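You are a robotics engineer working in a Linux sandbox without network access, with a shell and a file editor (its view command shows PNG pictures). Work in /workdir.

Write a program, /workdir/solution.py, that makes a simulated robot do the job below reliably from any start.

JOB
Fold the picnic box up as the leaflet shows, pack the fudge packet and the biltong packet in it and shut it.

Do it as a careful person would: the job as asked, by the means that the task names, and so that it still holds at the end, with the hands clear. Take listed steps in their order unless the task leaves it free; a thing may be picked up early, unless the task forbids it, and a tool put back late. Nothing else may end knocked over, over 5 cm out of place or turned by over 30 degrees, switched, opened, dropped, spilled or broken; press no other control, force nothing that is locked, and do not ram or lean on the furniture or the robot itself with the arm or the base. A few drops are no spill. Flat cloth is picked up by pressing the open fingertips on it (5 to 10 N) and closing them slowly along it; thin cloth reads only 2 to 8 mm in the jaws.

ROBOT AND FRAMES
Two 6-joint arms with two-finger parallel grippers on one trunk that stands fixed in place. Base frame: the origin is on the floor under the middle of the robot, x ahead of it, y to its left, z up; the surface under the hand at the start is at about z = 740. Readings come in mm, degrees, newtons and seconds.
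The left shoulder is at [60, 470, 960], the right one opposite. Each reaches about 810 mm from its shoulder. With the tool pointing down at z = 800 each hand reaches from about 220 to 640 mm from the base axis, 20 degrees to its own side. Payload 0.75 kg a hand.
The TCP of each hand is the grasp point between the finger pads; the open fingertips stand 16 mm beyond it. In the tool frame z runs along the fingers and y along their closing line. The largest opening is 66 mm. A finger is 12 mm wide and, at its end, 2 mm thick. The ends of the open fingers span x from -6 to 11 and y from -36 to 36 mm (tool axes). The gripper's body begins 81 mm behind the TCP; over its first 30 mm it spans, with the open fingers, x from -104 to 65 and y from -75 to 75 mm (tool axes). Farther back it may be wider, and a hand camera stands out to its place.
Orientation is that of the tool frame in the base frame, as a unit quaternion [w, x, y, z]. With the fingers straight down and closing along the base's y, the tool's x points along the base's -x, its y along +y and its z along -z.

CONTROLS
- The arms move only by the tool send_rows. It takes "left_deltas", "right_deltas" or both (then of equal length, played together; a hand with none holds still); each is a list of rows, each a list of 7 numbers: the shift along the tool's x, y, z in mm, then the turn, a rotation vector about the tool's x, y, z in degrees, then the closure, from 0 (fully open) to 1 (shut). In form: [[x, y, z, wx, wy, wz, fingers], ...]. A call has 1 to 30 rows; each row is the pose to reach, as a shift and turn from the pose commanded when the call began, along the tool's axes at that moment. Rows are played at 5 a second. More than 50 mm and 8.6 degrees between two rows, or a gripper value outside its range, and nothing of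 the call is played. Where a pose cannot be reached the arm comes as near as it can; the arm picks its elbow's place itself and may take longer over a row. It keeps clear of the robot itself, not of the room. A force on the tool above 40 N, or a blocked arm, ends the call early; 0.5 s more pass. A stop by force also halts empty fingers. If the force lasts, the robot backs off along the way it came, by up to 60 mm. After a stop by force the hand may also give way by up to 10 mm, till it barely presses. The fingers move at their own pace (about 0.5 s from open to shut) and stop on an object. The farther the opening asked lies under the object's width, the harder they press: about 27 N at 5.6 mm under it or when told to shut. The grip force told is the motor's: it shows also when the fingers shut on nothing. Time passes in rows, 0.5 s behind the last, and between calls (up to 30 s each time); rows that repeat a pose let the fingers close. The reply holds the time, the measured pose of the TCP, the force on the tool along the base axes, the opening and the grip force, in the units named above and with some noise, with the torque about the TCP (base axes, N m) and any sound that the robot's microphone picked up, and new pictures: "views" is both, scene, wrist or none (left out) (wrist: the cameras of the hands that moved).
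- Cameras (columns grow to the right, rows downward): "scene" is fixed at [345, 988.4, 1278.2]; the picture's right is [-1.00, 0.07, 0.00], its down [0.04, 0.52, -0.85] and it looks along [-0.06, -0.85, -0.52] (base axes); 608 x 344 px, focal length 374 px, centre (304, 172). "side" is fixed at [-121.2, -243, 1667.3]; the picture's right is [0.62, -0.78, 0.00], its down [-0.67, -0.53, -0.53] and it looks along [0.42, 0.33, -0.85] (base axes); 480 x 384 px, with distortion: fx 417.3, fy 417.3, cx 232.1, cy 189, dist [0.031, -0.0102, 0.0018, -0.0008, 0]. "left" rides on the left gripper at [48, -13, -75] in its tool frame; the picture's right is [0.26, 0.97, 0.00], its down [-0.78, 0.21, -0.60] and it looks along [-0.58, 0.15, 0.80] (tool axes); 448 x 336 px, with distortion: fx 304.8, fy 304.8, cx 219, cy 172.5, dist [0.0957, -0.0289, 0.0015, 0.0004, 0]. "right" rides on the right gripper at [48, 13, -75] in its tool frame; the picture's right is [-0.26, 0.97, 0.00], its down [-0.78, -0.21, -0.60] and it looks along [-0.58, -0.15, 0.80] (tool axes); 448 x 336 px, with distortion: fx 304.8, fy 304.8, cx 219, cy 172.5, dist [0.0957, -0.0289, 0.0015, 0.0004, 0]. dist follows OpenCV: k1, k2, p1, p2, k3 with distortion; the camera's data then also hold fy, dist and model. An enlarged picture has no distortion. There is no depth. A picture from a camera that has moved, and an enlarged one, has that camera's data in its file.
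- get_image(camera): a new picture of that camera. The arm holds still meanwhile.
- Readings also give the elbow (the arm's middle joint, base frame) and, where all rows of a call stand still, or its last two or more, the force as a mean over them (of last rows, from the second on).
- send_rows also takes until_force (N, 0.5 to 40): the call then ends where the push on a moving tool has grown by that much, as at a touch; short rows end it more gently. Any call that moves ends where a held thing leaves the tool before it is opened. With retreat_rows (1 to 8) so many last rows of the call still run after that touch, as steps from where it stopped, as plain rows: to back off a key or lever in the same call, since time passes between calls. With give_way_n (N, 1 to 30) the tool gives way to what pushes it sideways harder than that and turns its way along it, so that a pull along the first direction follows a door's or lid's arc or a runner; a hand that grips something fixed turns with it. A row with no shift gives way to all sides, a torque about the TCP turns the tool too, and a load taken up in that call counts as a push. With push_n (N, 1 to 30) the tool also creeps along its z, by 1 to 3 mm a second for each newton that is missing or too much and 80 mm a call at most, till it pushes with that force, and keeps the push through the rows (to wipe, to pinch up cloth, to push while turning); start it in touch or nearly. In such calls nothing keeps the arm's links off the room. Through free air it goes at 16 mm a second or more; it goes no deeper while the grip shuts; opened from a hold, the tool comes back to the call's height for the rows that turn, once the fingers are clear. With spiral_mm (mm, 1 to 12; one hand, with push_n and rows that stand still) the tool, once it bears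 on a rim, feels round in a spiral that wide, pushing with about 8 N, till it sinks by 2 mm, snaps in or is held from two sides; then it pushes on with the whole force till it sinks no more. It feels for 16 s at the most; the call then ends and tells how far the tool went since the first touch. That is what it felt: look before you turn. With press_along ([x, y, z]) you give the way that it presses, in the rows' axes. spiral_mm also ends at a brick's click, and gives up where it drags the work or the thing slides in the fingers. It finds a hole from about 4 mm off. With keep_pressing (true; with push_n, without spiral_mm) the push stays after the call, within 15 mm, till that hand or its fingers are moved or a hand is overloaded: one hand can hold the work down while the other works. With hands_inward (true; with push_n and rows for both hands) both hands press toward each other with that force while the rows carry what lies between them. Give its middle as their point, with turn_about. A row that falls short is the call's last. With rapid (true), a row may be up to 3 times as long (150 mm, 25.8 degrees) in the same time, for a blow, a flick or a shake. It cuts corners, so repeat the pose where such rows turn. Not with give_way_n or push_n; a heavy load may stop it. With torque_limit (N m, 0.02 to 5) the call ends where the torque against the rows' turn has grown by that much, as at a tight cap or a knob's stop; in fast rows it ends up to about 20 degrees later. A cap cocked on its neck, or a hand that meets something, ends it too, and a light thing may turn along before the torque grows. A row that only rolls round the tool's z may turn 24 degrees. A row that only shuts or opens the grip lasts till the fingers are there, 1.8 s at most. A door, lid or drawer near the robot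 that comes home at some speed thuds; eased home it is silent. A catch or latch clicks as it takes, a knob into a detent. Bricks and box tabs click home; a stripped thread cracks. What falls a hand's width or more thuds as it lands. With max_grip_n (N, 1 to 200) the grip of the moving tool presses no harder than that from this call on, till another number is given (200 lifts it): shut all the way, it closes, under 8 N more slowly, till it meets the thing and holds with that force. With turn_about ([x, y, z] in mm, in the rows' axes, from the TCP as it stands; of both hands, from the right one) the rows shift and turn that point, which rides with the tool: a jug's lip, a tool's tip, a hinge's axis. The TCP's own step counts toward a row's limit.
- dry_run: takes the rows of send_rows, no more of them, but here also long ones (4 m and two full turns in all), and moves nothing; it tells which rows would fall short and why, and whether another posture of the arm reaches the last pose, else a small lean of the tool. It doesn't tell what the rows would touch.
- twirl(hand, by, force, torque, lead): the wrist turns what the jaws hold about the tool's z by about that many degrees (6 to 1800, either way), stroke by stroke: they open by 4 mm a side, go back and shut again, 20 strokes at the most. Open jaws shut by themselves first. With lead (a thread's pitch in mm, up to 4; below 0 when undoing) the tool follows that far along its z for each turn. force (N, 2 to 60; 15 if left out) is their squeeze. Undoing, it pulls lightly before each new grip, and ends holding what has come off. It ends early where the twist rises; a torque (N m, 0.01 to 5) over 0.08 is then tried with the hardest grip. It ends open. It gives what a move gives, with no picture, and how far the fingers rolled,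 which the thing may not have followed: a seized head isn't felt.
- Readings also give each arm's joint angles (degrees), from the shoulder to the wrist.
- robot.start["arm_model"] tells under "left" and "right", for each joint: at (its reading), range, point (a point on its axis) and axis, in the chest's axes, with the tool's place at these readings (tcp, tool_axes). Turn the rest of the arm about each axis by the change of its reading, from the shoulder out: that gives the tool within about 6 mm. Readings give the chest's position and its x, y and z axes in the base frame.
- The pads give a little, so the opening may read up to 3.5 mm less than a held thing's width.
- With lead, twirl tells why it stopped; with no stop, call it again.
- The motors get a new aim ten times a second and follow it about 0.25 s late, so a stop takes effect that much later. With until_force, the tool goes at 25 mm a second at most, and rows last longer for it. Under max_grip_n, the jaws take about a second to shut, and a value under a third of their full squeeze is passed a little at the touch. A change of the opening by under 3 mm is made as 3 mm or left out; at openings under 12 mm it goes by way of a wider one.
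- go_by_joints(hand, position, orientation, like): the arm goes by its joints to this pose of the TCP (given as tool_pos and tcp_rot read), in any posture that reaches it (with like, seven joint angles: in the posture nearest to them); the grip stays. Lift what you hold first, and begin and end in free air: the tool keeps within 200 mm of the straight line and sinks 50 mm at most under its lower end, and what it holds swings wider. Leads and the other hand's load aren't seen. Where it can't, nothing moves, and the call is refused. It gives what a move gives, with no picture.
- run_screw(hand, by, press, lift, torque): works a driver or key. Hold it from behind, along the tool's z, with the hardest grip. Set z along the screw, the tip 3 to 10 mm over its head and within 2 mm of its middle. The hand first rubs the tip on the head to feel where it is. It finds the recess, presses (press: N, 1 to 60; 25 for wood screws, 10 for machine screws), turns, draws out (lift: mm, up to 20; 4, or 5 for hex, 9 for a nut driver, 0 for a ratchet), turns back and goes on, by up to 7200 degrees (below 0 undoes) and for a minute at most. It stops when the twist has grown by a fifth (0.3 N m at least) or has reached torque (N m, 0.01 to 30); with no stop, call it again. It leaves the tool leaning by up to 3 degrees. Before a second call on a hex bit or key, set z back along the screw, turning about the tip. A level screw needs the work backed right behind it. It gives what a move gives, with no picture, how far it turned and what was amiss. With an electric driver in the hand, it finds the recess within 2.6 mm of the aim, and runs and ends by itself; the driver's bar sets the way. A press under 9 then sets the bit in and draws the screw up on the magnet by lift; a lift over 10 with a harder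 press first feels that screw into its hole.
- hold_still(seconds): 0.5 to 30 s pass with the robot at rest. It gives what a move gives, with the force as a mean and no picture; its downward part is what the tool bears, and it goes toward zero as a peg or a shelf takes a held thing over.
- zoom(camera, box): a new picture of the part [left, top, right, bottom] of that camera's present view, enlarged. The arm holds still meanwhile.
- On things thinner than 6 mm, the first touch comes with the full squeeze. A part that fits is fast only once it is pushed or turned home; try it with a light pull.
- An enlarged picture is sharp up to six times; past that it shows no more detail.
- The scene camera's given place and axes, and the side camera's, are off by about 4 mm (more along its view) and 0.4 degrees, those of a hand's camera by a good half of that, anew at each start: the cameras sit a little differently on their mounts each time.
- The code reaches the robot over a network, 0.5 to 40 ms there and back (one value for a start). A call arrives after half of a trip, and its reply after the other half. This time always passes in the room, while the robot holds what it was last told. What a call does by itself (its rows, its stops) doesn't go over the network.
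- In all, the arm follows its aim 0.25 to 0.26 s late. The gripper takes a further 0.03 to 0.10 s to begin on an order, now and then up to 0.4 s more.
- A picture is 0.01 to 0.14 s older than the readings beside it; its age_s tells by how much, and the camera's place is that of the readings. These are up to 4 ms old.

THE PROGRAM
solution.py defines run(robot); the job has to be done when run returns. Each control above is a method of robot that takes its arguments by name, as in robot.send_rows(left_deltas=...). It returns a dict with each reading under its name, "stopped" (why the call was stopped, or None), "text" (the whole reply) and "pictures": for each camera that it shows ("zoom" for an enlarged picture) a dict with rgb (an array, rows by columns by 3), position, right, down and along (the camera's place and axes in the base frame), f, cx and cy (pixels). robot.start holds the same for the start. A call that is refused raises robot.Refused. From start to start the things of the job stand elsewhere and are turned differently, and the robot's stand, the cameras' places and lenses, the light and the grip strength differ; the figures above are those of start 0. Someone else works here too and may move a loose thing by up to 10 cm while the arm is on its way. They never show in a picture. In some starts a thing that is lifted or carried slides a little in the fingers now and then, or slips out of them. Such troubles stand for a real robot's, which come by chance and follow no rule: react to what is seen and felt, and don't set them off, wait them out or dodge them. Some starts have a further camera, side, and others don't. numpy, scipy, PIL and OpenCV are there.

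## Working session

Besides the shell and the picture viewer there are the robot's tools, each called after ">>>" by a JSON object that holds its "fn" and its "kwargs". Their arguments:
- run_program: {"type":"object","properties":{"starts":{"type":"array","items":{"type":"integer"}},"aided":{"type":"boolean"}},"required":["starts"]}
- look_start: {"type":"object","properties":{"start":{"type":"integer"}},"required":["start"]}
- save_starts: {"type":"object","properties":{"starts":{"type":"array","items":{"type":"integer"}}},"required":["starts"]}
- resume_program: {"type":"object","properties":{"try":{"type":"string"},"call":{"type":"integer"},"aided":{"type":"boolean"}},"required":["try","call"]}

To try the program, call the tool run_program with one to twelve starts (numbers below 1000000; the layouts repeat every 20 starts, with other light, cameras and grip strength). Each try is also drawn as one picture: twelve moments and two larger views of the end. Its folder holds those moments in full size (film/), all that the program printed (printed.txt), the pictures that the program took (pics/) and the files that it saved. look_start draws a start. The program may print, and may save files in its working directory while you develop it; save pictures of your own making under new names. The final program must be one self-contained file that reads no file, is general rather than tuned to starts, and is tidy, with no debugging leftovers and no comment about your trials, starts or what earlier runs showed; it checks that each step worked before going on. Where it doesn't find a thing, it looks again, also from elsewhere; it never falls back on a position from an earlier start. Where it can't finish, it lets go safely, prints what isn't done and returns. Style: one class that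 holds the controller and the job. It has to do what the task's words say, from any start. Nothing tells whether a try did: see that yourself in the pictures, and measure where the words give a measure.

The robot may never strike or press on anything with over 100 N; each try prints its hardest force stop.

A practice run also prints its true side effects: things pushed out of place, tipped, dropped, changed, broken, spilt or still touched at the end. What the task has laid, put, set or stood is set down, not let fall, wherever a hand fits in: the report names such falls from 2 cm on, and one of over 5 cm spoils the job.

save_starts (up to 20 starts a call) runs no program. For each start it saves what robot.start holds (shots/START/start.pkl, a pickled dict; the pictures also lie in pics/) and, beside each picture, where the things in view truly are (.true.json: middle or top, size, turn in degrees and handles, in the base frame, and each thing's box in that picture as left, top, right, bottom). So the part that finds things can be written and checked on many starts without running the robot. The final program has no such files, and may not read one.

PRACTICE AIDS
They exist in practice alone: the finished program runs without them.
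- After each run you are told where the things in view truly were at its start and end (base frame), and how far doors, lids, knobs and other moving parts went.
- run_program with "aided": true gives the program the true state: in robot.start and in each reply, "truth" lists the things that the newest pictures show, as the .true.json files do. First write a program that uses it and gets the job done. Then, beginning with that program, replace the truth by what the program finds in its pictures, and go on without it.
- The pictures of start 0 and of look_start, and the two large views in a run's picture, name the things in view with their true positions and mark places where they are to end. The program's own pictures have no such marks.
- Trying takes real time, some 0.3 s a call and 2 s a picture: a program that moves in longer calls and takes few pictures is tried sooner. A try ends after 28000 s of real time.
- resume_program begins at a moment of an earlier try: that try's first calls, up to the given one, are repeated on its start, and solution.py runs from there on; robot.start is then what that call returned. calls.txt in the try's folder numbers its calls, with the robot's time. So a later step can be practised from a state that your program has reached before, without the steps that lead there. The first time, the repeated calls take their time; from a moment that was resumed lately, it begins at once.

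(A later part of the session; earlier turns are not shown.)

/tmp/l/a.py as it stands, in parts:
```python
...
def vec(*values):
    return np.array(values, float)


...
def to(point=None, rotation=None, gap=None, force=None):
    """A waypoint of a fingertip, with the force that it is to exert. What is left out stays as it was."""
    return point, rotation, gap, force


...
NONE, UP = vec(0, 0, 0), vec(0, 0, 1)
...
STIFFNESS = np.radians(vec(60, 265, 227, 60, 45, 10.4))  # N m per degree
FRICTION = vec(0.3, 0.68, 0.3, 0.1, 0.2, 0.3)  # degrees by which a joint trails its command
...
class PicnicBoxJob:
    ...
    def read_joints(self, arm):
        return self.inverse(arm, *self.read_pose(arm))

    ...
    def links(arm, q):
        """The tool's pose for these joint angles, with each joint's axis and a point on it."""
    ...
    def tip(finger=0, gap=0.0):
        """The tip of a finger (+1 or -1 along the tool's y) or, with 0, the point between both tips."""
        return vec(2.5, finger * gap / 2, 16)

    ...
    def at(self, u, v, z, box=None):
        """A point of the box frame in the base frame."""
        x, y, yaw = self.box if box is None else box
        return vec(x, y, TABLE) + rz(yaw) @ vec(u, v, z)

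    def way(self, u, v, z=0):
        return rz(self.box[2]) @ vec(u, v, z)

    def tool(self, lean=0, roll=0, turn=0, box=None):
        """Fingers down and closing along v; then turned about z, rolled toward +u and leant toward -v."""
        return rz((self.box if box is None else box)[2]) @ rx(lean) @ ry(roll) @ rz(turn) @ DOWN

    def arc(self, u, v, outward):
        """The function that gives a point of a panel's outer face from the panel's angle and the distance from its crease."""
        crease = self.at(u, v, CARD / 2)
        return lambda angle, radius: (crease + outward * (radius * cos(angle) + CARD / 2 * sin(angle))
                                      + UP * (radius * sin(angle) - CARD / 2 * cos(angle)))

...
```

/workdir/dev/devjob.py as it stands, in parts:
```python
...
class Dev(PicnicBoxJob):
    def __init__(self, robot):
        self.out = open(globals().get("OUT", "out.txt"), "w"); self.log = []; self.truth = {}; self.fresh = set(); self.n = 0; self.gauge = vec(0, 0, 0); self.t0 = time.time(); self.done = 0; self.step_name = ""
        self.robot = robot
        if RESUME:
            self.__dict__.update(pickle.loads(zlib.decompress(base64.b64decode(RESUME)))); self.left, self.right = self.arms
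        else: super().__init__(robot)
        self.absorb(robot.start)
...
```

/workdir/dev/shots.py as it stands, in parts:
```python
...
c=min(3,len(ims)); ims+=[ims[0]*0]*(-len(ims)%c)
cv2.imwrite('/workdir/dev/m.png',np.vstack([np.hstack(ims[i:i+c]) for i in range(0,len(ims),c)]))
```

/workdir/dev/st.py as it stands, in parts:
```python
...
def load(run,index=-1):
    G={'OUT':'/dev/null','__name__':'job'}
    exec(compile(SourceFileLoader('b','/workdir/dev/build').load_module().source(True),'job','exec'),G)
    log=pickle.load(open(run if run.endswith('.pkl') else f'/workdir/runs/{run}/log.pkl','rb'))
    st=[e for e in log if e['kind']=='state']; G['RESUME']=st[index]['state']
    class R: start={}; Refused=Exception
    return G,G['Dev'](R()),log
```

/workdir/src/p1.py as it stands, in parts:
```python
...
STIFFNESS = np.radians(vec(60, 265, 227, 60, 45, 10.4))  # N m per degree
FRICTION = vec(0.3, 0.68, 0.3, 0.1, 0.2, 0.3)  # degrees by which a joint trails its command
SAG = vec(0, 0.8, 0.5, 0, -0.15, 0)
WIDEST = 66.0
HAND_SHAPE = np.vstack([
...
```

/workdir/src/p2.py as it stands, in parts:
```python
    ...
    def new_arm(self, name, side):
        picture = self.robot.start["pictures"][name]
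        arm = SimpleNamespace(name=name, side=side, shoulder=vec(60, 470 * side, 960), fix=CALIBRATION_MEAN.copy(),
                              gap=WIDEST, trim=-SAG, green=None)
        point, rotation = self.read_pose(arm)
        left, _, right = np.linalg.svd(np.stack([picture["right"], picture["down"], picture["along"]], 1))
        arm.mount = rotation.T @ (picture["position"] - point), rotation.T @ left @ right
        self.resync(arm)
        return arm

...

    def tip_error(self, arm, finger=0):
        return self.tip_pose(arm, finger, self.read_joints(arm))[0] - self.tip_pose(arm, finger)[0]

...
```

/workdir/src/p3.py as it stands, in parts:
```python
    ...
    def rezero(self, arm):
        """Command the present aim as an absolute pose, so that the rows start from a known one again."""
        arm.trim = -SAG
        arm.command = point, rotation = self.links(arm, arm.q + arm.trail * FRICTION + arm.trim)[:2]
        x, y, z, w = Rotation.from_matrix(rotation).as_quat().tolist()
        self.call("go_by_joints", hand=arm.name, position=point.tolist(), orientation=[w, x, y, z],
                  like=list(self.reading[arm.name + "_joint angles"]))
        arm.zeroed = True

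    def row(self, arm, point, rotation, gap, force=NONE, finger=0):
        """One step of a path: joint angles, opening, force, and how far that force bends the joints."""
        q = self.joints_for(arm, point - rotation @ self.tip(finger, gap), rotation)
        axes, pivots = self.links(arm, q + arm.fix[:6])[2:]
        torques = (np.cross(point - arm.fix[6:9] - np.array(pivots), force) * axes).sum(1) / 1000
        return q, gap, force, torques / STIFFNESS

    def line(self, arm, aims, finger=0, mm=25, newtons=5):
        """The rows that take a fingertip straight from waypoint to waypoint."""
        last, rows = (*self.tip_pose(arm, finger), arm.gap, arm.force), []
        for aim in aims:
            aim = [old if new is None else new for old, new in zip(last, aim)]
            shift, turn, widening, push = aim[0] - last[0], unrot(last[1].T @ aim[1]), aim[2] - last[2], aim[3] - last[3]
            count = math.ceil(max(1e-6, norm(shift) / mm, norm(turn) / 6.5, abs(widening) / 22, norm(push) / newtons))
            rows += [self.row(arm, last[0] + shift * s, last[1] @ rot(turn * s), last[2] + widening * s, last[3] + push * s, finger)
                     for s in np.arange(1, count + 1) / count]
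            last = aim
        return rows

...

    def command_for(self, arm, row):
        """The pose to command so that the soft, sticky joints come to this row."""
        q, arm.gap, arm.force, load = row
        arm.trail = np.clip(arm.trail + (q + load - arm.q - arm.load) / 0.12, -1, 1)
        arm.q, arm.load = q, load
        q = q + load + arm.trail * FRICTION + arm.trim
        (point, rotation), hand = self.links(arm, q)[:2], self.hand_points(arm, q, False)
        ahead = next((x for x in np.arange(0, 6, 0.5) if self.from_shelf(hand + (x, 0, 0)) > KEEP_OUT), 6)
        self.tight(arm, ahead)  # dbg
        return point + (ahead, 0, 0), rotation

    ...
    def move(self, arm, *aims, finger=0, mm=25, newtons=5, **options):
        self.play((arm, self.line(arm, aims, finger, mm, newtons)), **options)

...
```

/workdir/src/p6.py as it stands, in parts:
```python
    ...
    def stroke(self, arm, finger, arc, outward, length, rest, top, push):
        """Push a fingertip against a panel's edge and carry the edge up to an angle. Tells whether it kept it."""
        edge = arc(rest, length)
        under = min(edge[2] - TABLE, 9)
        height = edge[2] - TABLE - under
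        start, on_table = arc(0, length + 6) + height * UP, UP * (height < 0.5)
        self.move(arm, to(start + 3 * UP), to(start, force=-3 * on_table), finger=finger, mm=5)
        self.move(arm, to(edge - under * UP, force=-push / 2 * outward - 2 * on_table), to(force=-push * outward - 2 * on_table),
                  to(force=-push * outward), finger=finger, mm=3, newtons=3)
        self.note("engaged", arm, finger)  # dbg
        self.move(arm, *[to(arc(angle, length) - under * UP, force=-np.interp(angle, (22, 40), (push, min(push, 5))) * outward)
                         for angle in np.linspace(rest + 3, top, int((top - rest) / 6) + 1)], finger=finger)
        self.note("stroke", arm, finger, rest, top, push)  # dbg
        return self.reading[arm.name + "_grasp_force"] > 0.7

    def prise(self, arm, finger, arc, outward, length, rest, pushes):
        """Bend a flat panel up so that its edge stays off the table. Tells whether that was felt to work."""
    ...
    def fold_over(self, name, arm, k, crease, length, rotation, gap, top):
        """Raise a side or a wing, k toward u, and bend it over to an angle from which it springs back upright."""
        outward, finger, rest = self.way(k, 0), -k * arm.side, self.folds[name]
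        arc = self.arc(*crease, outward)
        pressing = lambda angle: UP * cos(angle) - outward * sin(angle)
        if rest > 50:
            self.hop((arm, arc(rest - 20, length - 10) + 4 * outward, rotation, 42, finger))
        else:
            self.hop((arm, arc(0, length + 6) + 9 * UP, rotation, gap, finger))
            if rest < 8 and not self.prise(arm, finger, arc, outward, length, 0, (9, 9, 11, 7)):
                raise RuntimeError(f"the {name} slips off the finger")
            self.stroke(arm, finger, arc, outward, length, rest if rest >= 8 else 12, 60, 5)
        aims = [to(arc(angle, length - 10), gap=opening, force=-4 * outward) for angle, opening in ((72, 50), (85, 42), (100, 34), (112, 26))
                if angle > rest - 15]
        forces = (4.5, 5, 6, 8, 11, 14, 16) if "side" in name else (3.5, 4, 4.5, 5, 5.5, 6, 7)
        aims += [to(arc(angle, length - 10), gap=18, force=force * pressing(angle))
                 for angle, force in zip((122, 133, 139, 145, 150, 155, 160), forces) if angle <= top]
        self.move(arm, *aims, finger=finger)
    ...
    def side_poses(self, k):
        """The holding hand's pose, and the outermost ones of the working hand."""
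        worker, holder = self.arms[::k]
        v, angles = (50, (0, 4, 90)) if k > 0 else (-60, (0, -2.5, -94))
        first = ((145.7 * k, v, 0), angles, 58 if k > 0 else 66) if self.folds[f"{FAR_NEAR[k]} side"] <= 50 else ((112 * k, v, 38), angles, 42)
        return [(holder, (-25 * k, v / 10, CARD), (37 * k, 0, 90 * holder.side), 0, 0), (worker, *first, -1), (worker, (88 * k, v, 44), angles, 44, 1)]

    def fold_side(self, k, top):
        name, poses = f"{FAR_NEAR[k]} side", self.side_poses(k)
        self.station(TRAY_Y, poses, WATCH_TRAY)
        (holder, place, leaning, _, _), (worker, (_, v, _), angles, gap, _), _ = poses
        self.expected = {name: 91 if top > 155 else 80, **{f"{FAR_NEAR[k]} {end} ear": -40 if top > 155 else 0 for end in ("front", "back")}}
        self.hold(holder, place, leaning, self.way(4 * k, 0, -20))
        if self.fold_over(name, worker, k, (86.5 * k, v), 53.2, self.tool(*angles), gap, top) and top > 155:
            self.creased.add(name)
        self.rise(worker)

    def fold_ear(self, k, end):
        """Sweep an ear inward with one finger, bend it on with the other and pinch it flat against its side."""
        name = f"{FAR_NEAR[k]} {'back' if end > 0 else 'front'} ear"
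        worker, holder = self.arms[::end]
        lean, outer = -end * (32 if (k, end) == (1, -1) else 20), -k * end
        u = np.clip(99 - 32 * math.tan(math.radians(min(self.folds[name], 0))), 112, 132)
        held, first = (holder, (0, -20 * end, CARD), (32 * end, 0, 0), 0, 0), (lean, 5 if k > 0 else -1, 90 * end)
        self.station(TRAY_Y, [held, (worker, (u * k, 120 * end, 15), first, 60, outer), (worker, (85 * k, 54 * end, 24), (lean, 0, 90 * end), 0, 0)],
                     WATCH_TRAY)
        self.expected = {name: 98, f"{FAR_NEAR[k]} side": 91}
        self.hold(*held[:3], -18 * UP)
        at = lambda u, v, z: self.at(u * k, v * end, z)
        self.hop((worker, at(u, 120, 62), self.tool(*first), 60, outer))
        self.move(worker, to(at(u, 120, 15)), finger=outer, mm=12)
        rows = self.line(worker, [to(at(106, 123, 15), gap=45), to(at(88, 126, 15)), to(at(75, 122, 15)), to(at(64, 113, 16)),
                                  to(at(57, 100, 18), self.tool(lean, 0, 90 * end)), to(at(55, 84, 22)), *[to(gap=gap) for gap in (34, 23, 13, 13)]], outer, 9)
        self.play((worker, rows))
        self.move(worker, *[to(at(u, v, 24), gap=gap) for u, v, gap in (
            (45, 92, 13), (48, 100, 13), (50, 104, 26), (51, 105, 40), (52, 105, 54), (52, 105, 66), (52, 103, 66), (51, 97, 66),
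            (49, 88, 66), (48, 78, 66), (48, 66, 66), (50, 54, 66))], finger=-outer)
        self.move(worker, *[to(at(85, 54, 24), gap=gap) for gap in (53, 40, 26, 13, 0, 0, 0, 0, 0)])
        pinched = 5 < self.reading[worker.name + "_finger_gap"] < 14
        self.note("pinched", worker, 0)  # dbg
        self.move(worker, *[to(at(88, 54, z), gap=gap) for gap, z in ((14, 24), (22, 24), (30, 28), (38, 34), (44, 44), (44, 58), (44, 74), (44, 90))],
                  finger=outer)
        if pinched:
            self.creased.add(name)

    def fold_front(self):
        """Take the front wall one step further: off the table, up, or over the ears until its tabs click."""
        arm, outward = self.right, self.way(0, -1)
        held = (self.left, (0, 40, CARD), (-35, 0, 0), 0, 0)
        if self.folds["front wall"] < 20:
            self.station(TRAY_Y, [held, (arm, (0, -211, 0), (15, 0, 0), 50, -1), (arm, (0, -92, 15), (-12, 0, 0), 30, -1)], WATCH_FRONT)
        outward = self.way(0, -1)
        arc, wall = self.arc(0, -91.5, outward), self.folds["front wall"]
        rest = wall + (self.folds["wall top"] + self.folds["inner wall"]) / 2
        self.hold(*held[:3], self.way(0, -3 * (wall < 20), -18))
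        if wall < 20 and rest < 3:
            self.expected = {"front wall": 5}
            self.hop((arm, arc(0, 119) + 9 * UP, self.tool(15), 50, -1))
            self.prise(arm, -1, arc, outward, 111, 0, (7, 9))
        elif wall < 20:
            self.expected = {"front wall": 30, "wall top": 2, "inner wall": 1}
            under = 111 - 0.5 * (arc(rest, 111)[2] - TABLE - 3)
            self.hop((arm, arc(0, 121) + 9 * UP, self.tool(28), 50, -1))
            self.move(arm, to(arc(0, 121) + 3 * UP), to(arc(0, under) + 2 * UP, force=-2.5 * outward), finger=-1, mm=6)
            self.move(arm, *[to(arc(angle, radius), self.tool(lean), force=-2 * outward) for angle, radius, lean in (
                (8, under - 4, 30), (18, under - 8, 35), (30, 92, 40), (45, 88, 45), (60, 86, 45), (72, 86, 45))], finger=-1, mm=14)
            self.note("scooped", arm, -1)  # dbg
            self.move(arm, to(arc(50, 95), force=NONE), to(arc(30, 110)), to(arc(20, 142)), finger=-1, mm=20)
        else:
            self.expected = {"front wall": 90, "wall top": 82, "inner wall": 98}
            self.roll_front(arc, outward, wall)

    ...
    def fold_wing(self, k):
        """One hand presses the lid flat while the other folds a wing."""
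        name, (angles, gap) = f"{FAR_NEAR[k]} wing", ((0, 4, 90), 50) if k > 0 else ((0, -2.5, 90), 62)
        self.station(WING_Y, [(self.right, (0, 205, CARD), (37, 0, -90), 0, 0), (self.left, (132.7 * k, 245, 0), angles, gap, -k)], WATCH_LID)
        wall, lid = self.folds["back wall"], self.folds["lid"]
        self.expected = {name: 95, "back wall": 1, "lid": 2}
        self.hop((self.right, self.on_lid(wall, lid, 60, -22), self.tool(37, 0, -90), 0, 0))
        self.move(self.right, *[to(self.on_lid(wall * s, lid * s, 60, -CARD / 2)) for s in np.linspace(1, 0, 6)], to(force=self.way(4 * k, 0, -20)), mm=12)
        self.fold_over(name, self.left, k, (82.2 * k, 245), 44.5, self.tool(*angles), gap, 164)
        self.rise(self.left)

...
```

```bash
cd /workdir; cat > dev/fr3.py <<'E'
import sys,pickle,numpy as np
sys.path.insert(0,'/workdir/dev'); from st import *
np.set_printoptions(precision=2,suppress=True,linewidth=220)
G,J,log=load('055_start0',1)
D=pickle.load(open('/tmp/fr.pkl','rb'))
def tq(arm,q):
    p,R,axes,piv=J.links(arm,q); F=np.array([0,0,-1.]); piv=np.array(piv); axes=np.array(axes)
    T=lambda pt,n:(np.cross(pt-piv,F)*axes).sum(1)/1000*(np.arange(6)<n)
    return np.array([T(piv[2],2),T(piv[3],3),T(p,6)-T(piv[3],6),T(piv[3]+R[:,0]*100,6)-T(piv[3],6)]),T(p,6)
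for j in range(6):
    X=[];Y=[];K=[]
    for key,L in D.items():
        arm=J.left if key[1]=='left' else J.right
        for e in L:
            if e['z']<835 or len(e['qs'])<4: continue
            q=e['qs'][:,j]; d=q[-1]-q[-4]
            if abs(d)<1.5 or (np.sign(d)*np.diff(q[-4:])<-0.01).any(): continue
            T=tq(arm,e['q'])[0][:,j]; last=q[-1]-q[-2]; s=np.sign(d)
            X.append([1,s,*T,s*abs(T[1]+T[2]),last,q[-2]-q[-3]]); Y.append(q[-1]-e['q'][j]); K.append(key)
    X=np.array(X);Y=np.array(Y)
    for cols in ([0,1],[0,1,2,3,4,5],[1,2,3,4,5],[1,2,3,4,5,6],[1,2,3,4,5,6,7,8]):
        w=np.ones(len(Y))
        for it in range(5):
            c=np.linalg.lstsq(X[:,cols]*w[:,None],Y*w,rcond=None)[0]; r=Y-X[:,cols]@c; w=1/np.sqrt(1+(r/.25)**2)
        print(j+1,len(Y),cols,c,'mad %.2f sd %.2f'%(1.48*np.median(abs(r)),r.std()))
E
python3 dev/fr3.py
```

```text
1 1282 [0, 1] [-0.    0.25] mad 0.17 sd 0.22
1 1282 [0, 1, 2, 3, 4, 5] [-0.    0.25  0.    0.    0.    0.  ] mad 0.17 sd 0.22
1 1282 [1, 2, 3, 4, 5] [0.25 0.   0.   0.   0.  ] mad 0.17 sd 0.22
1 1282 [1, 2, 3, 4, 5, 6] [0.25 0.   0.   0.   0.   0.  ] mad 0.17 sd 0.22
1 1282 [1, 2, 3, 4, 5, 6, 7, 8] [ 0.3   0.    0.    0.    0.    0.    0.14 -0.02] mad 0.17 sd 0.20
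2 1789 [0, 1] [-0.93  0.55] mad 0.35 sd 0.40
2 1789 [0, 1, 2, 3, 4, 5] [-0.01  0.68 -3.   -1.1  -0.79  0.49] mad 0.20 sd 0.26
2 1789 [1, 2, 3, 4, 5] [ 0.68 -2.97 -1.13 -0.8   0.49] mad 0.20 sd 0.26
2 1789 [1, 2, 3, 4, 5, 6] [ 0.16 -1.56 -1.76 -0.62  0.49  1.11] mad 0.17 sd 0.25
2 1789 [1, 2, 3, 4, 5, 6, 7, 8] [ 0.14 -1.46 -1.79 -0.55  0.37  1.1   0.01  0.  ] mad 0.17 sd 0.25
3 1621 [0, 1] [-0.51  0.48] mad 0.25 sd 0.30
3 1621 [0, 1, 2, 3, 4, 5] [-0.18  0.49 -0.   -1.28 -0.18 -0.57] mad 0.24 sd 0.29
3 1621 [1, 2, 3, 4, 5] [ 0.49 -0.   -1.95 -0.34 -0.43] mad 0.24 sd 0.29
3 1621 [1, 2, 3, 4, 5, 6] [ 0.48  0.   -1.95 -0.34 -0.43  0.03] mad 0.24 sd 0.29
3 1621 [1, 2, 3, 4, 5, 6, 7, 8] [ 0.4   0.   -1.9  -0.35 -0.34  0.13  0.06  0.02] mad 0.23 sd 0.29
4 1845 [0, 1] [0.04 0.17] mad 0.32 sd 0.33
4 1845 [0, 1, 2, 3, 4, 5] [ 0.02  0.15  0.    0.   -2.9   0.6 ] mad 0.22 sd 0.26
4 1845 [1, 2, 3, 4, 5] [ 0.15 -0.    0.   -2.88  0.52] mad 0.22 sd 0.26
4 1845 [1, 2, 3, 4, 5, 6] [ 0.09 -0.   -0.   -2.74  0.64  0.81] mad 0.22 sd 0.26
4 1845 [1, 2, 3, 4, 5, 6, 7, 8] [ 0.05  0.   -0.   -2.69  0.46  0.77  0.02  0.01] mad 0.22 sd 0.26
5 1746 [0, 1] [0.03 0.14] mad 0.22 sd 0.24
5 1746 [0, 1, 2, 3, 4, 5] [ 0.03  0.13 -0.   -0.   -1.32  0.24] mad 0.21 sd 0.23
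5 1746 [1, 2, 3, 4, 5] [ 0.14 -0.    0.   -1.38  0.05] mad 0.21 sd 0.24
5 1746 [1, 2, 3, 4, 5, 6] [ 0.15  0.    0.   -1.4   0.04 -0.24] mad 0.21 sd 0.24
5 1746 [1, 2, 3, 4, 5, 6, 7, 8] [ 0.09 -0.   -0.   -1.88  0.45  0.08  0.04  0.01] mad 0.21 sd 0.23
6 1993 [0, 1] [-0.01  0.33] mad 0.29 sd 0.33
6 1993 [0, 1, 2, 3, 4, 5] [-0.01  0.33  0.    0.   -0.    0.15] mad 0.29 sd 0.33
6 1993 [1, 2, 3, 4, 5] [ 0.33  0.    0.   -0.    0.16] mad 0.29 sd 0.33
6 1993 [1, 2, 3, 4, 5, 6] [ 0.33  0.    0.   -0.    0.16 -0.  ] mad 0.29 sd 0.33
6 1993 [1, 2, 3, 4, 5, 6, 7, 8] [ 0.28  0.   -0.   -0.    0.3   0.    0.01  0.01] mad 0.29 sd 0.33
```

```bash
cd /workdir; cat > dev/fr4.py <<'E'
import sys,pickle,numpy as np,cv2
sys.path.insert(0,'/workdir/dev'); from st import *
np.set_printoptions(precision=2,suppress=True,linewidth=220)
G,J,log=load('055_start0',1)
D=pickle.load(open('/tmp/fr.pkl','rb'))
def tq(arm,q):
    p,R,axes,piv=J.links(arm,q); return (np.cross(p-np.array(piv),[0,0,-1.])*axes).sum(1)/1000
ims=[]
for j in range(6):
    X=[];Y=[];P=[]
    for key,L in D.items():
        arm=J.left if key[1]=='left' else J.right
        for e in L:
            if e['z']<835 or len(e['qs'])<4: continue
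            q=e['qs'][:,j]; d=q[-1]-q[-4]
            if abs(d)<1.5 or (np.sign(d)*np.diff(q[-4:])<-0.01).any(): continue
            T=tq(arm,e['q'])[j]; s=np.sign(d); X.append([1,s,T,s*abs(T)]); Y.append(q[-1]-e['q'][j])
    X=np.array(X);Y=np.array(Y)
    for cols in ([1,2],[0,1,2],[0,1,2,3],[1,2,3]):
        w=np.ones(len(Y))
        for it in range(5):
            c=np.linalg.lstsq(X[:,cols]*w[:,None],Y*w,rcond=None)[0]; r=Y-X[:,cols]@c; w=1/np.sqrt(1+(r/.25)**2)
        print(j+1,cols,c,'mad %.2f'%(1.48*np.median(abs(r))))
    c=np.linalg.lstsq(X[:,[0,1,2]],Y,rcond=None)[0]
    im=np.full((400,500,3),255,np.uint8)
    for k in range(-20,21,5): cv2.line(im,(0,200+k*10),(500,200+k*10),(220,220,220) if k else (0,0,0)); cv2.line(im,(250+k*10,0),(250+k*10,400),(220,220,220) if k else (0,0,0))
    for key,L in D.items():
        arm=J.left if key[1]=='left' else J.right
        for e in L:
            if len(e['qs'])==2 and e['z']>762:
                off=e['qs'][-1,j]-e['q0'][j]-c[0]-c[2]*tq(arm,e['q'])[j]; mv=e['q'][j]-e['q0'][j]
                if abs(e['qs'][1,j]-e['qs'][0,j])>.02: cv2.circle(im,(int(250+off*100),int(200-mv*100)),1,(255,0,0) if key[1]=='left' else (0,0,255),-1)
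    cv2.putText(im,f'joint {j+1}',(5,20),0,.6,(0,0,0)); ims.append(im)
cv2.imwrite('/workdir/dev/m.png',np.vstack([np.hstack(ims[:3]),np.hstack(ims[3:])]))
E
python3 dev/fr4.py
```

```text
1 [1, 2] [0.25 0.  ] mad 0.17
1 [0, 1, 2] [-0.    0.25  0.  ] mad 0.17
1 [0, 1, 2, 3] [-0.    0.25  0.    0.  ] mad 0.17
1 [1, 2, 3] [0.25 0.   0.  ] mad 0.17
2 [1, 2] [ 0.62 -2.15] mad 0.25
2 [0, 1, 2] [ 0.42  0.65 -3.05] mad 0.23
2 [0, 1, 2, 3] [ 0.07  0.05 -2.37  1.31] mad 0.19
2 [1, 2, 3] [ 0.01 -2.22  1.38] mad 0.19
3 [1, 2] [ 0.49 -1.71] mad 0.25
3 [0, 1, 2] [-0.3   0.48 -0.71] mad 0.24
3 [0, 1, 2, 3] [-0.3   0.48 -0.71  0.03] mad 0.24
3 [1, 2, 3] [ 0.48 -1.71  0.01] mad 0.25
4 [1, 2] [ 0.15 -2.59] mad 0.22
4 [0, 1, 2] [ 0.01  0.16 -2.57] mad 0.22
4 [0, 1, 2, 3] [ 0.01  0.11 -2.4   0.69] mad 0.22
4 [1, 2, 3] [ 0.11 -2.41  0.72] mad 0.22
5 [1, 2] [ 0.14 -1.36] mad 0.21
5 [0, 1, 2] [ 0.02  0.13 -1.26] mad 0.21
5 [0, 1, 2, 3] [ 0.02  0.15 -1.29 -0.38] mad 0.21
5 [1, 2, 3] [ 0.15 -1.38 -0.25] mad 0.21
6 [1, 2] [0.33 0.  ] mad 0.29
6 [0, 1, 2] [-0.01  0.33 -0.  ] mad 0.29
6 [0, 1, 2, 3] [-0.01  0.33 -0.   -0.  ] mad 0.29
6 [1, 2, 3] [0.33 0.   0.  ] mad 0.29
```

View /workdir/dev/m.png

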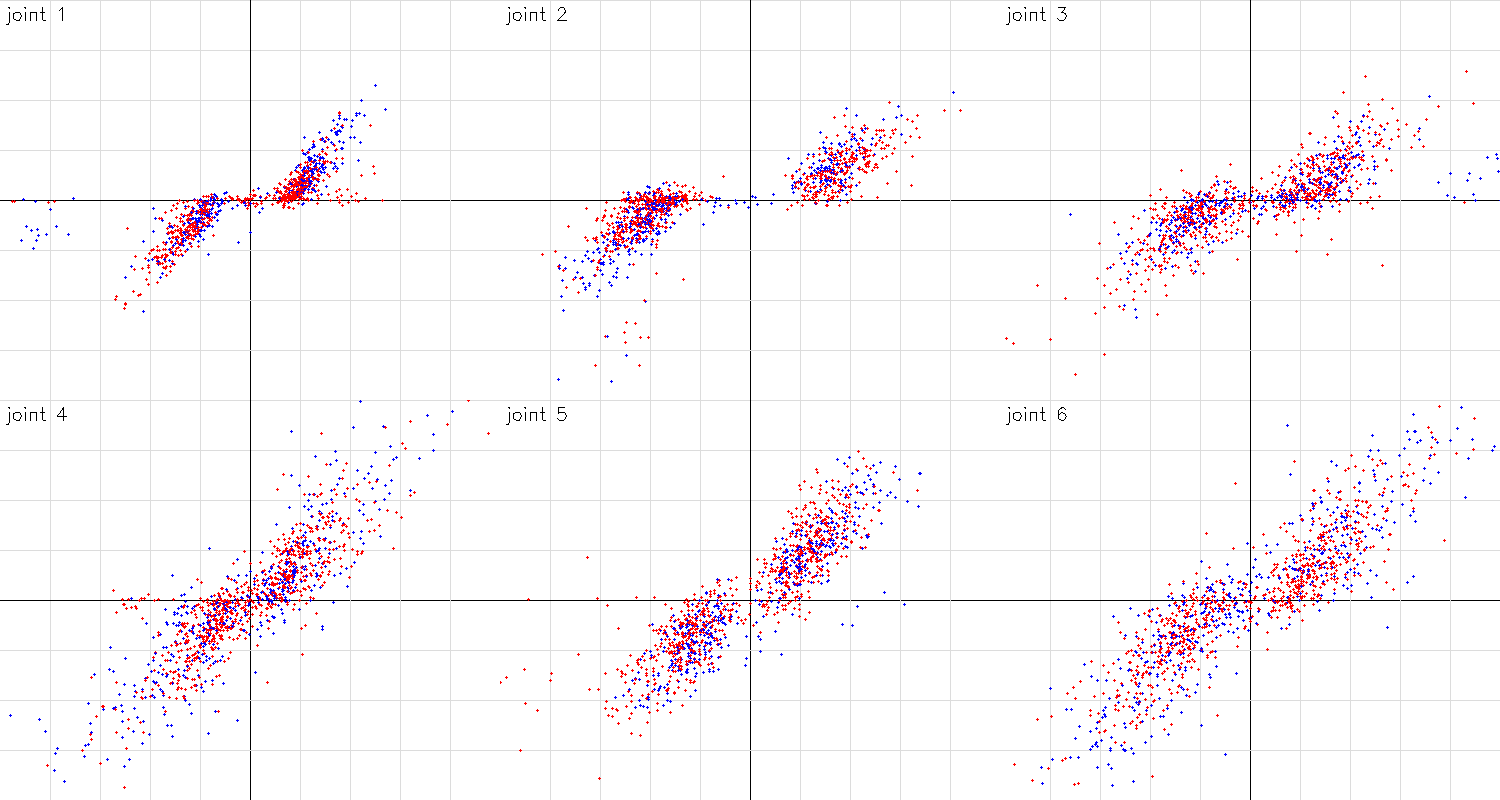

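```bash
cd /workdir; cat > /tmp/t.py <<'E'
import sys,pickle,numpy as np,cv2
sys.path.insert(0,'/workdir/dev'); from st import *
np.set_printoptions(precision=2,suppress=True,linewidth=220)
G,J,log=load('055_start12',1)
for e in log:
    if e['kind']=='call' and 225<=e['n']<=235:
        r=J.reading=e['reply']; print(e['n'],r['left_tool_pos'],r['left_tcp_rot'],J.read_joints(J.left),r['left_joint angles'], '|',J.read_joints(J.right),r['right_joint angles'])
v=[e for e in log if e['kind']=='view'][20]; print(v['lens'],v['q'])
E
python3 /tmp/t.py
```

```text
225 [428.6, 228.5, 956.3] [-0.297, -0.632, 0.638, -0.324] [-13.    11.75 111.05 -62.1   59.57 -67.42] [13.0, 11.8, 0.0, 111.1, 62.3, 59.5, 67.2] | [46.75 42.95 71.99 29.84 41.71 34.41] [46.8, 43.1, 0.0, 71.8, 29.7, 41.8, 34.5]
226 [428.5, 228.6, 956.3] [-0.298, -0.632, 0.638, -0.325] [-12.94  11.76 111.12 -62.28  59.63 -67.23] [13.0, 11.8, 0.0, 111.1, 62.3, 59.5, 67.2] | [46.76 51.   72.24 34.71 35.43 27.97] [46.8, 51.1, 0.0, 72.2, 34.7, 35.3, 28.0]
227 [428.5, 228.7, 956.3] [-0.297, -0.632, 0.637, -0.325] [-12.95  11.69 111.2  -62.3   59.49 -67.25] [13.0, 11.8, 0.0, 111.1, 62.3, 59.5, 67.2] | [46.8  51.06 72.21 35.32 34.73 27.38] [46.8, 51.2, 0.0, 72.0, 35.3, 34.8, 27.4]
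228 [428.4, 228.8, 956.4] [-0.297, -0.632, 0.637, -0.325] [-12.94  11.66 111.22 -62.29  59.51 -67.26] [13.0, 11.8, 0.0, 111.1, 62.3, 59.5, 67.2] | [46.81 52.47 72.05 36.15 33.69 26.15] [46.8, 52.6, 0.0, 71.8, 36.0, 33.8, 26.3]
229 [334.2, 172.3, 847.5] [-0.128, -0.687, 0.701, -0.142] [ -39.41   13.97  118.81  -28.73   35.59 -106.39] [39.4, 14.1, 0.0, 118.7, 28.9, 35.7, 106.1] | [46.79 52.5  71.98 36.18 33.8  26.26] [46.8, 52.6, 0.0, 71.9, 36.1, 33.8, 26.3]
230 [334.8, 172.5, 819.7] [-0.126, -0.685, 0.704, -0.141] [ -39.42   17.92  119.69  -31.97   31.48 -101.95] [39.4, 18.1, 0.0, 119.5, 32.0, 31.6, 101.8] | [46.79 52.5  71.98 36.18 33.8  26.26] [46.8, 52.6, 0.0, 71.9, 36.1, 33.8, 26.3]
231 [333.6, 173.5, 819.7] [-0.126, -0.691, 0.698, -0.142] [ -39.49   17.62  120.25  -32.2    30.97 -102.68] [39.4, 17.7, 0.0, 120.2, 32.4, 30.9, 102.4] | [46.78 52.48 72.01 36.2  33.79 26.24] [46.8, 52.6, 0.0, 71.9, 36.1, 33.8, 26.3]
232 [332.8, 174.3, 771.4] [-0.123, -0.69, 0.699, -0.14] [-39.65  25.04 121.03 -40.64  24.3  -92.94] [39.6, 25.1, 0.0, 121.0, 41.1, 24.3, 92.4] | [46.78 52.48 72.01 36.2  33.79 26.24] [46.8, 52.6, 0.0, 71.9, 36.1, 33.8, 26.3]
233 [386.7, 138.8, 777.4] [-0.133, -0.691, 0.698, -0.133] [ -38.19   32.21  104.56  -31.75   33.64 -102.41] [38.2, 32.4, 0.0, 104.4, 31.9, 33.6, 102.2] | [46.79 52.48 72.03 36.18 33.74 26.36] [46.8, 52.6, 0.0, 71.9, 36.2, 33.8, 26.3]
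234 [347.0, 110.6, 777.6] [-0.135, -0.692, 0.697, -0.126] [ -44.71   31.04  106.74  -31.06   31.25 -109.07] [44.7, 31.2, 0.0, 106.6, 31.2, 31.4, 108.8] | [46.78 52.47 72.06 36.2  33.74 26.34] [46.8, 52.6, 0.0, 71.9, 36.2, 33.8, 26.3]
235 [347.3, 109.2, 778.2] [-0.132, -0.693, 0.697, -0.13] [ -44.99   30.92  106.83  -30.72   30.61 -109.61] [45.0, 31.1, 0.0, 106.8, 30.9, 30.5, 109.4] | [47.03 52.21 71.95 36.54 33.71 26.03] [47.0, 52.3, 0.0, 71.8, 36.6, 33.8, 26.0]
{'position': array([ 324.2, -126.1,  936.1]), 'right': array([-0.94,  0.33,  0.03]), 'down': array([0.24, 0.63, 0.74]), 'along': array([ 0.23,  0.7 , -0.68]), 'f': 304.8, 'cx': 219.0, 'cy': 172.5, 'fy': 304.8, 'dist': array([ 0.1 , -0.03,  0.  ,  0.  ,  0.  ]), 'model': 'radial', 'age_s': 0.104} [ 52.9   26.97  89.15   5.84  54.16 -35.47]
```

```bash
cd /workdir; cp -r src /tmp/src_055; mkdir -p keep; cp -r src keep/src_055; cat > /tmp/e.py <<'E'
import sys; sys.path.insert(0,'/workdir/dev'); from ed import *
cut('FRICTION = vec(','WIDEST =','''FRICTION = vec(0.24, 0, 0.44, 0.13, 0.13, 0.3)  # degrees by which a joint trails its command
LOAD_FRICTION = vec(0, 1.3, 0, 0, 0, 0)  # more of that for each metre of the hand's lever
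SAG = vec(0, 2.2, 1.7, 2.6, 1.35, 0)  # degrees by which a joint hangs for each metre of that lever
''')
rep("trim=-SAG, green=None","trim=np.zeros(6), green=None")
rep('''        arm.trim = -SAG
        arm.command = point, rotation = self.links(arm, arm.q + arm.trail * FRICTION + arm.trim)[:2]
''','''        arm.trim = np.zeros(6)
        arm.command = point, rotation = self.links(arm, self.leading(arm))[:2]
''')
cut('''        axes, pivots = self.links(arm, q + arm.fix[:6])[2:]''','    def line(','''        return q, gap, force, self.torques(arm, q, force, self.tip(finger, gap)) / STIFFNESS

''')
rep('''    def tip_error(self''','''    def torques(self, arm, q, force, place=NONE):
        """The joint torques of a force at a place of the tool."""
        point, rotation, axes, pivots = self.links(arm, q + arm.fix[:6])
        return (np.cross(point + rotation @ place - np.array(pivots), force) * axes).sum(1) / 1000

    def tip_error(self''')
rep('''    def command_for(self, arm, row):
        """The pose to command so that the soft, sticky joints come to this row."""
''','''    def leading(self, arm):
        """The angles to command so that the soft, sticky joints come to their aim."""
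        lever = self.torques(arm, arm.q, -UP)
        return arm.q + arm.load - SAG * lever + arm.trail * (FRICTION + LOAD_FRICTION * np.abs(lever)) + arm.trim

    def command_for(self, arm, row):
        """Make this row the aim. Returns the pose to command, kept off the robot's shelf."""
''')
rep("        q = q + load + arm.trail * FRICTION + arm.trim\n","        q = self.leading(arm)\n")
# stroke
rep('''force=-np.interp(angle, (22, 40), (push, min(push, 5))) * outward)
                         for angle''','''force=-push * outward)
                         for angle''')
rep('''        self.move(arm, *[to(arc(angle, length) - under * UP, force=-push * outward)
                         for angle in np.linspace(rest + 3, top, int((top - rest) / 6) + 1)], finger=finger)
''','''        self.move(arm, *[to(arc(angle, length) - under * UP) for angle in np.linspace(rest + 3, top, int((top - rest) / 6) + 1)], finger=finger)
''')
rep("0, (9, 9, 11, 7)):","0, (12, 12, 14, 10)):")
rep("self.prise(arm, -1, arc, outward, 111, 0, (7, 9))","self.prise(arm, -1, arc, outward, 111, 0, (6, 8))")
rep("58 if k > 0 else 66)","58 if k > 0 else 63)")
rep("self.way(4 * k, 0, -20))\n        if self.fold_over","self.way(6 * k, 0, -22))\n        if self.fold_over")
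rep("to(force=self.way(4 * k, 0, -20)), mm=12)","to(force=self.way(6 * k, 0, -22)), mm=12)")
# ear
rep("np.clip(99 - 32 * math.tan(math.radians(min(self.folds[name], 0))), 112, 132)","np.clip(103 - 33 * math.tan(math.radians(min(self.folds[name], 0))), 114, 137)")
rep("(worker, (u * k, 120 * end, 15), first, 60, outer)","(worker, (u * k, 120 * end, 31), first, 60, outer)")
rep("self.move(worker, to(at(u, 120, 15)), finger=outer, mm=12)","self.move(worker, to(at(u, 120, 31)), finger=outer, mm=12)")
rep("[to(at(106, 123, 15), gap=45), to(at(88, 126, 15))","[to(at(106, 123, 25), gap=45), to(at(88, 126, 16))")
rep("self.left, self.right = self.arms\n        else","self.left, self.right = self.arms; self.left.trim = self.right.trim = np.zeros(6)\n        else")
E
python3 /tmp/e.py; grep -n "friction\|KP\|kp" dev/sim.py | head; grep -n "stroke\|prise" src/p6.py
```

```text
6:KP=A(60,265,227,60,45,10.4); FR=A(.3,.68,.3,.1,.2,.3)*math.pi/180*KP; DAMP=A(7,24,20,6.8,6.3,1.2); ARM=A(.1,.395,.383,.14,.02,.05)
36:                x+=f'<body name="{h}{i}" pos="{s3(pos[i])}" gravcomp="1"><inertial pos="0 0 .05" mass="{(.8,.8,.35,.35,.15,.5)[i]}" diaginertia=".002 .002 .001"/><joint name="{h}{i}" axis="{ax[i]}" damping="{DAMP[i]}" armature="{ARM[i]}" frictionloss="{FR[i]}" solreffriction=".005 1" solimpfriction=".99 .999 .001"/>'+geo[i]
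37:                act.append(f'<position joint="{h}{i}" kp="{KP[i]}"/>')
40:                x+=f'<body name="{h}f{sg}" gravcomp="1"><joint name="{h}f{sg}" type="slide" axis="0 {sg} 0" armature=".25" damping="40"/><geom name="{h} finger{sg}" type="mesh" mesh="f{sg}" mass=".05" priority="2" friction="{mu_f} .005 .0001" {col.replace(".25 .25 .3",".35 .35 .5" if sg>0 else ".5 .3 .3")}/></body>'
41:            act.append(f'<position joint="{h}f1" kp="19200" forcerange="-54 54"/>'); eq.append(f'<joint joint1="{h}f1" joint2="{h}f-1" solref=".004 1" solimp=".99 .999 .001"/>')
49:            g=f'<geom name="{n}" type="mesh" mesh="{n}" density="180" friction="{mu_c} .005 .0001" rgba="{col} 1"/>'
52:                return f'<geom name="{nm}" type="mesh" mesh="{nm}" density="180" friction="{mu_c} .005 .0001" rgba="{col} 1"/>'
66:            W.append(f'<body name="{n}" pos="{s3(t["centre"])}" quat="{s3(R2q(Rz(t["yaw"])),1)}"><freejoint name="{n}"/><geom name="{n}" type="box" size="{s3(t["size"],5e-4)}" mass="{.125 if "fudge" in n else .07}" friction=".5 .005 .0001" rgba="{col} 1"/></body>')
70:<geom name="table" type="plane" pos=".5 0 .74" size=".4 .8 .02" priority="1" friction="{mu_t} .005 .0001" rgba=".4 .6 .45 1"/>
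91:    def stroke(self, arm, finger, arc, outward, length, rest, top, push):
102:        self.note("stroke", arm, finger, rest, top, push)  # dbg
105:    def prise(self, arm, finger, arc, outward, length, rest, pushes):
108:            kept = self.stroke(arm, finger, arc, outward, length, rest, 40, push)
125:            if rest < 8 and not self.prise(arm, finger, arc, outward, length, 0, (12, 12, 14, 10)):
127:            self.stroke(arm, finger, arc, outward, length, rest if rest >= 8 else 12, 60, 5)
208:            self.prise(arm, -1, arc, outward, 111, 0, (6, 8))
273:                if not self.prise(arm, 1, arc, outward, 216.8, 0, (4, 5)):
```

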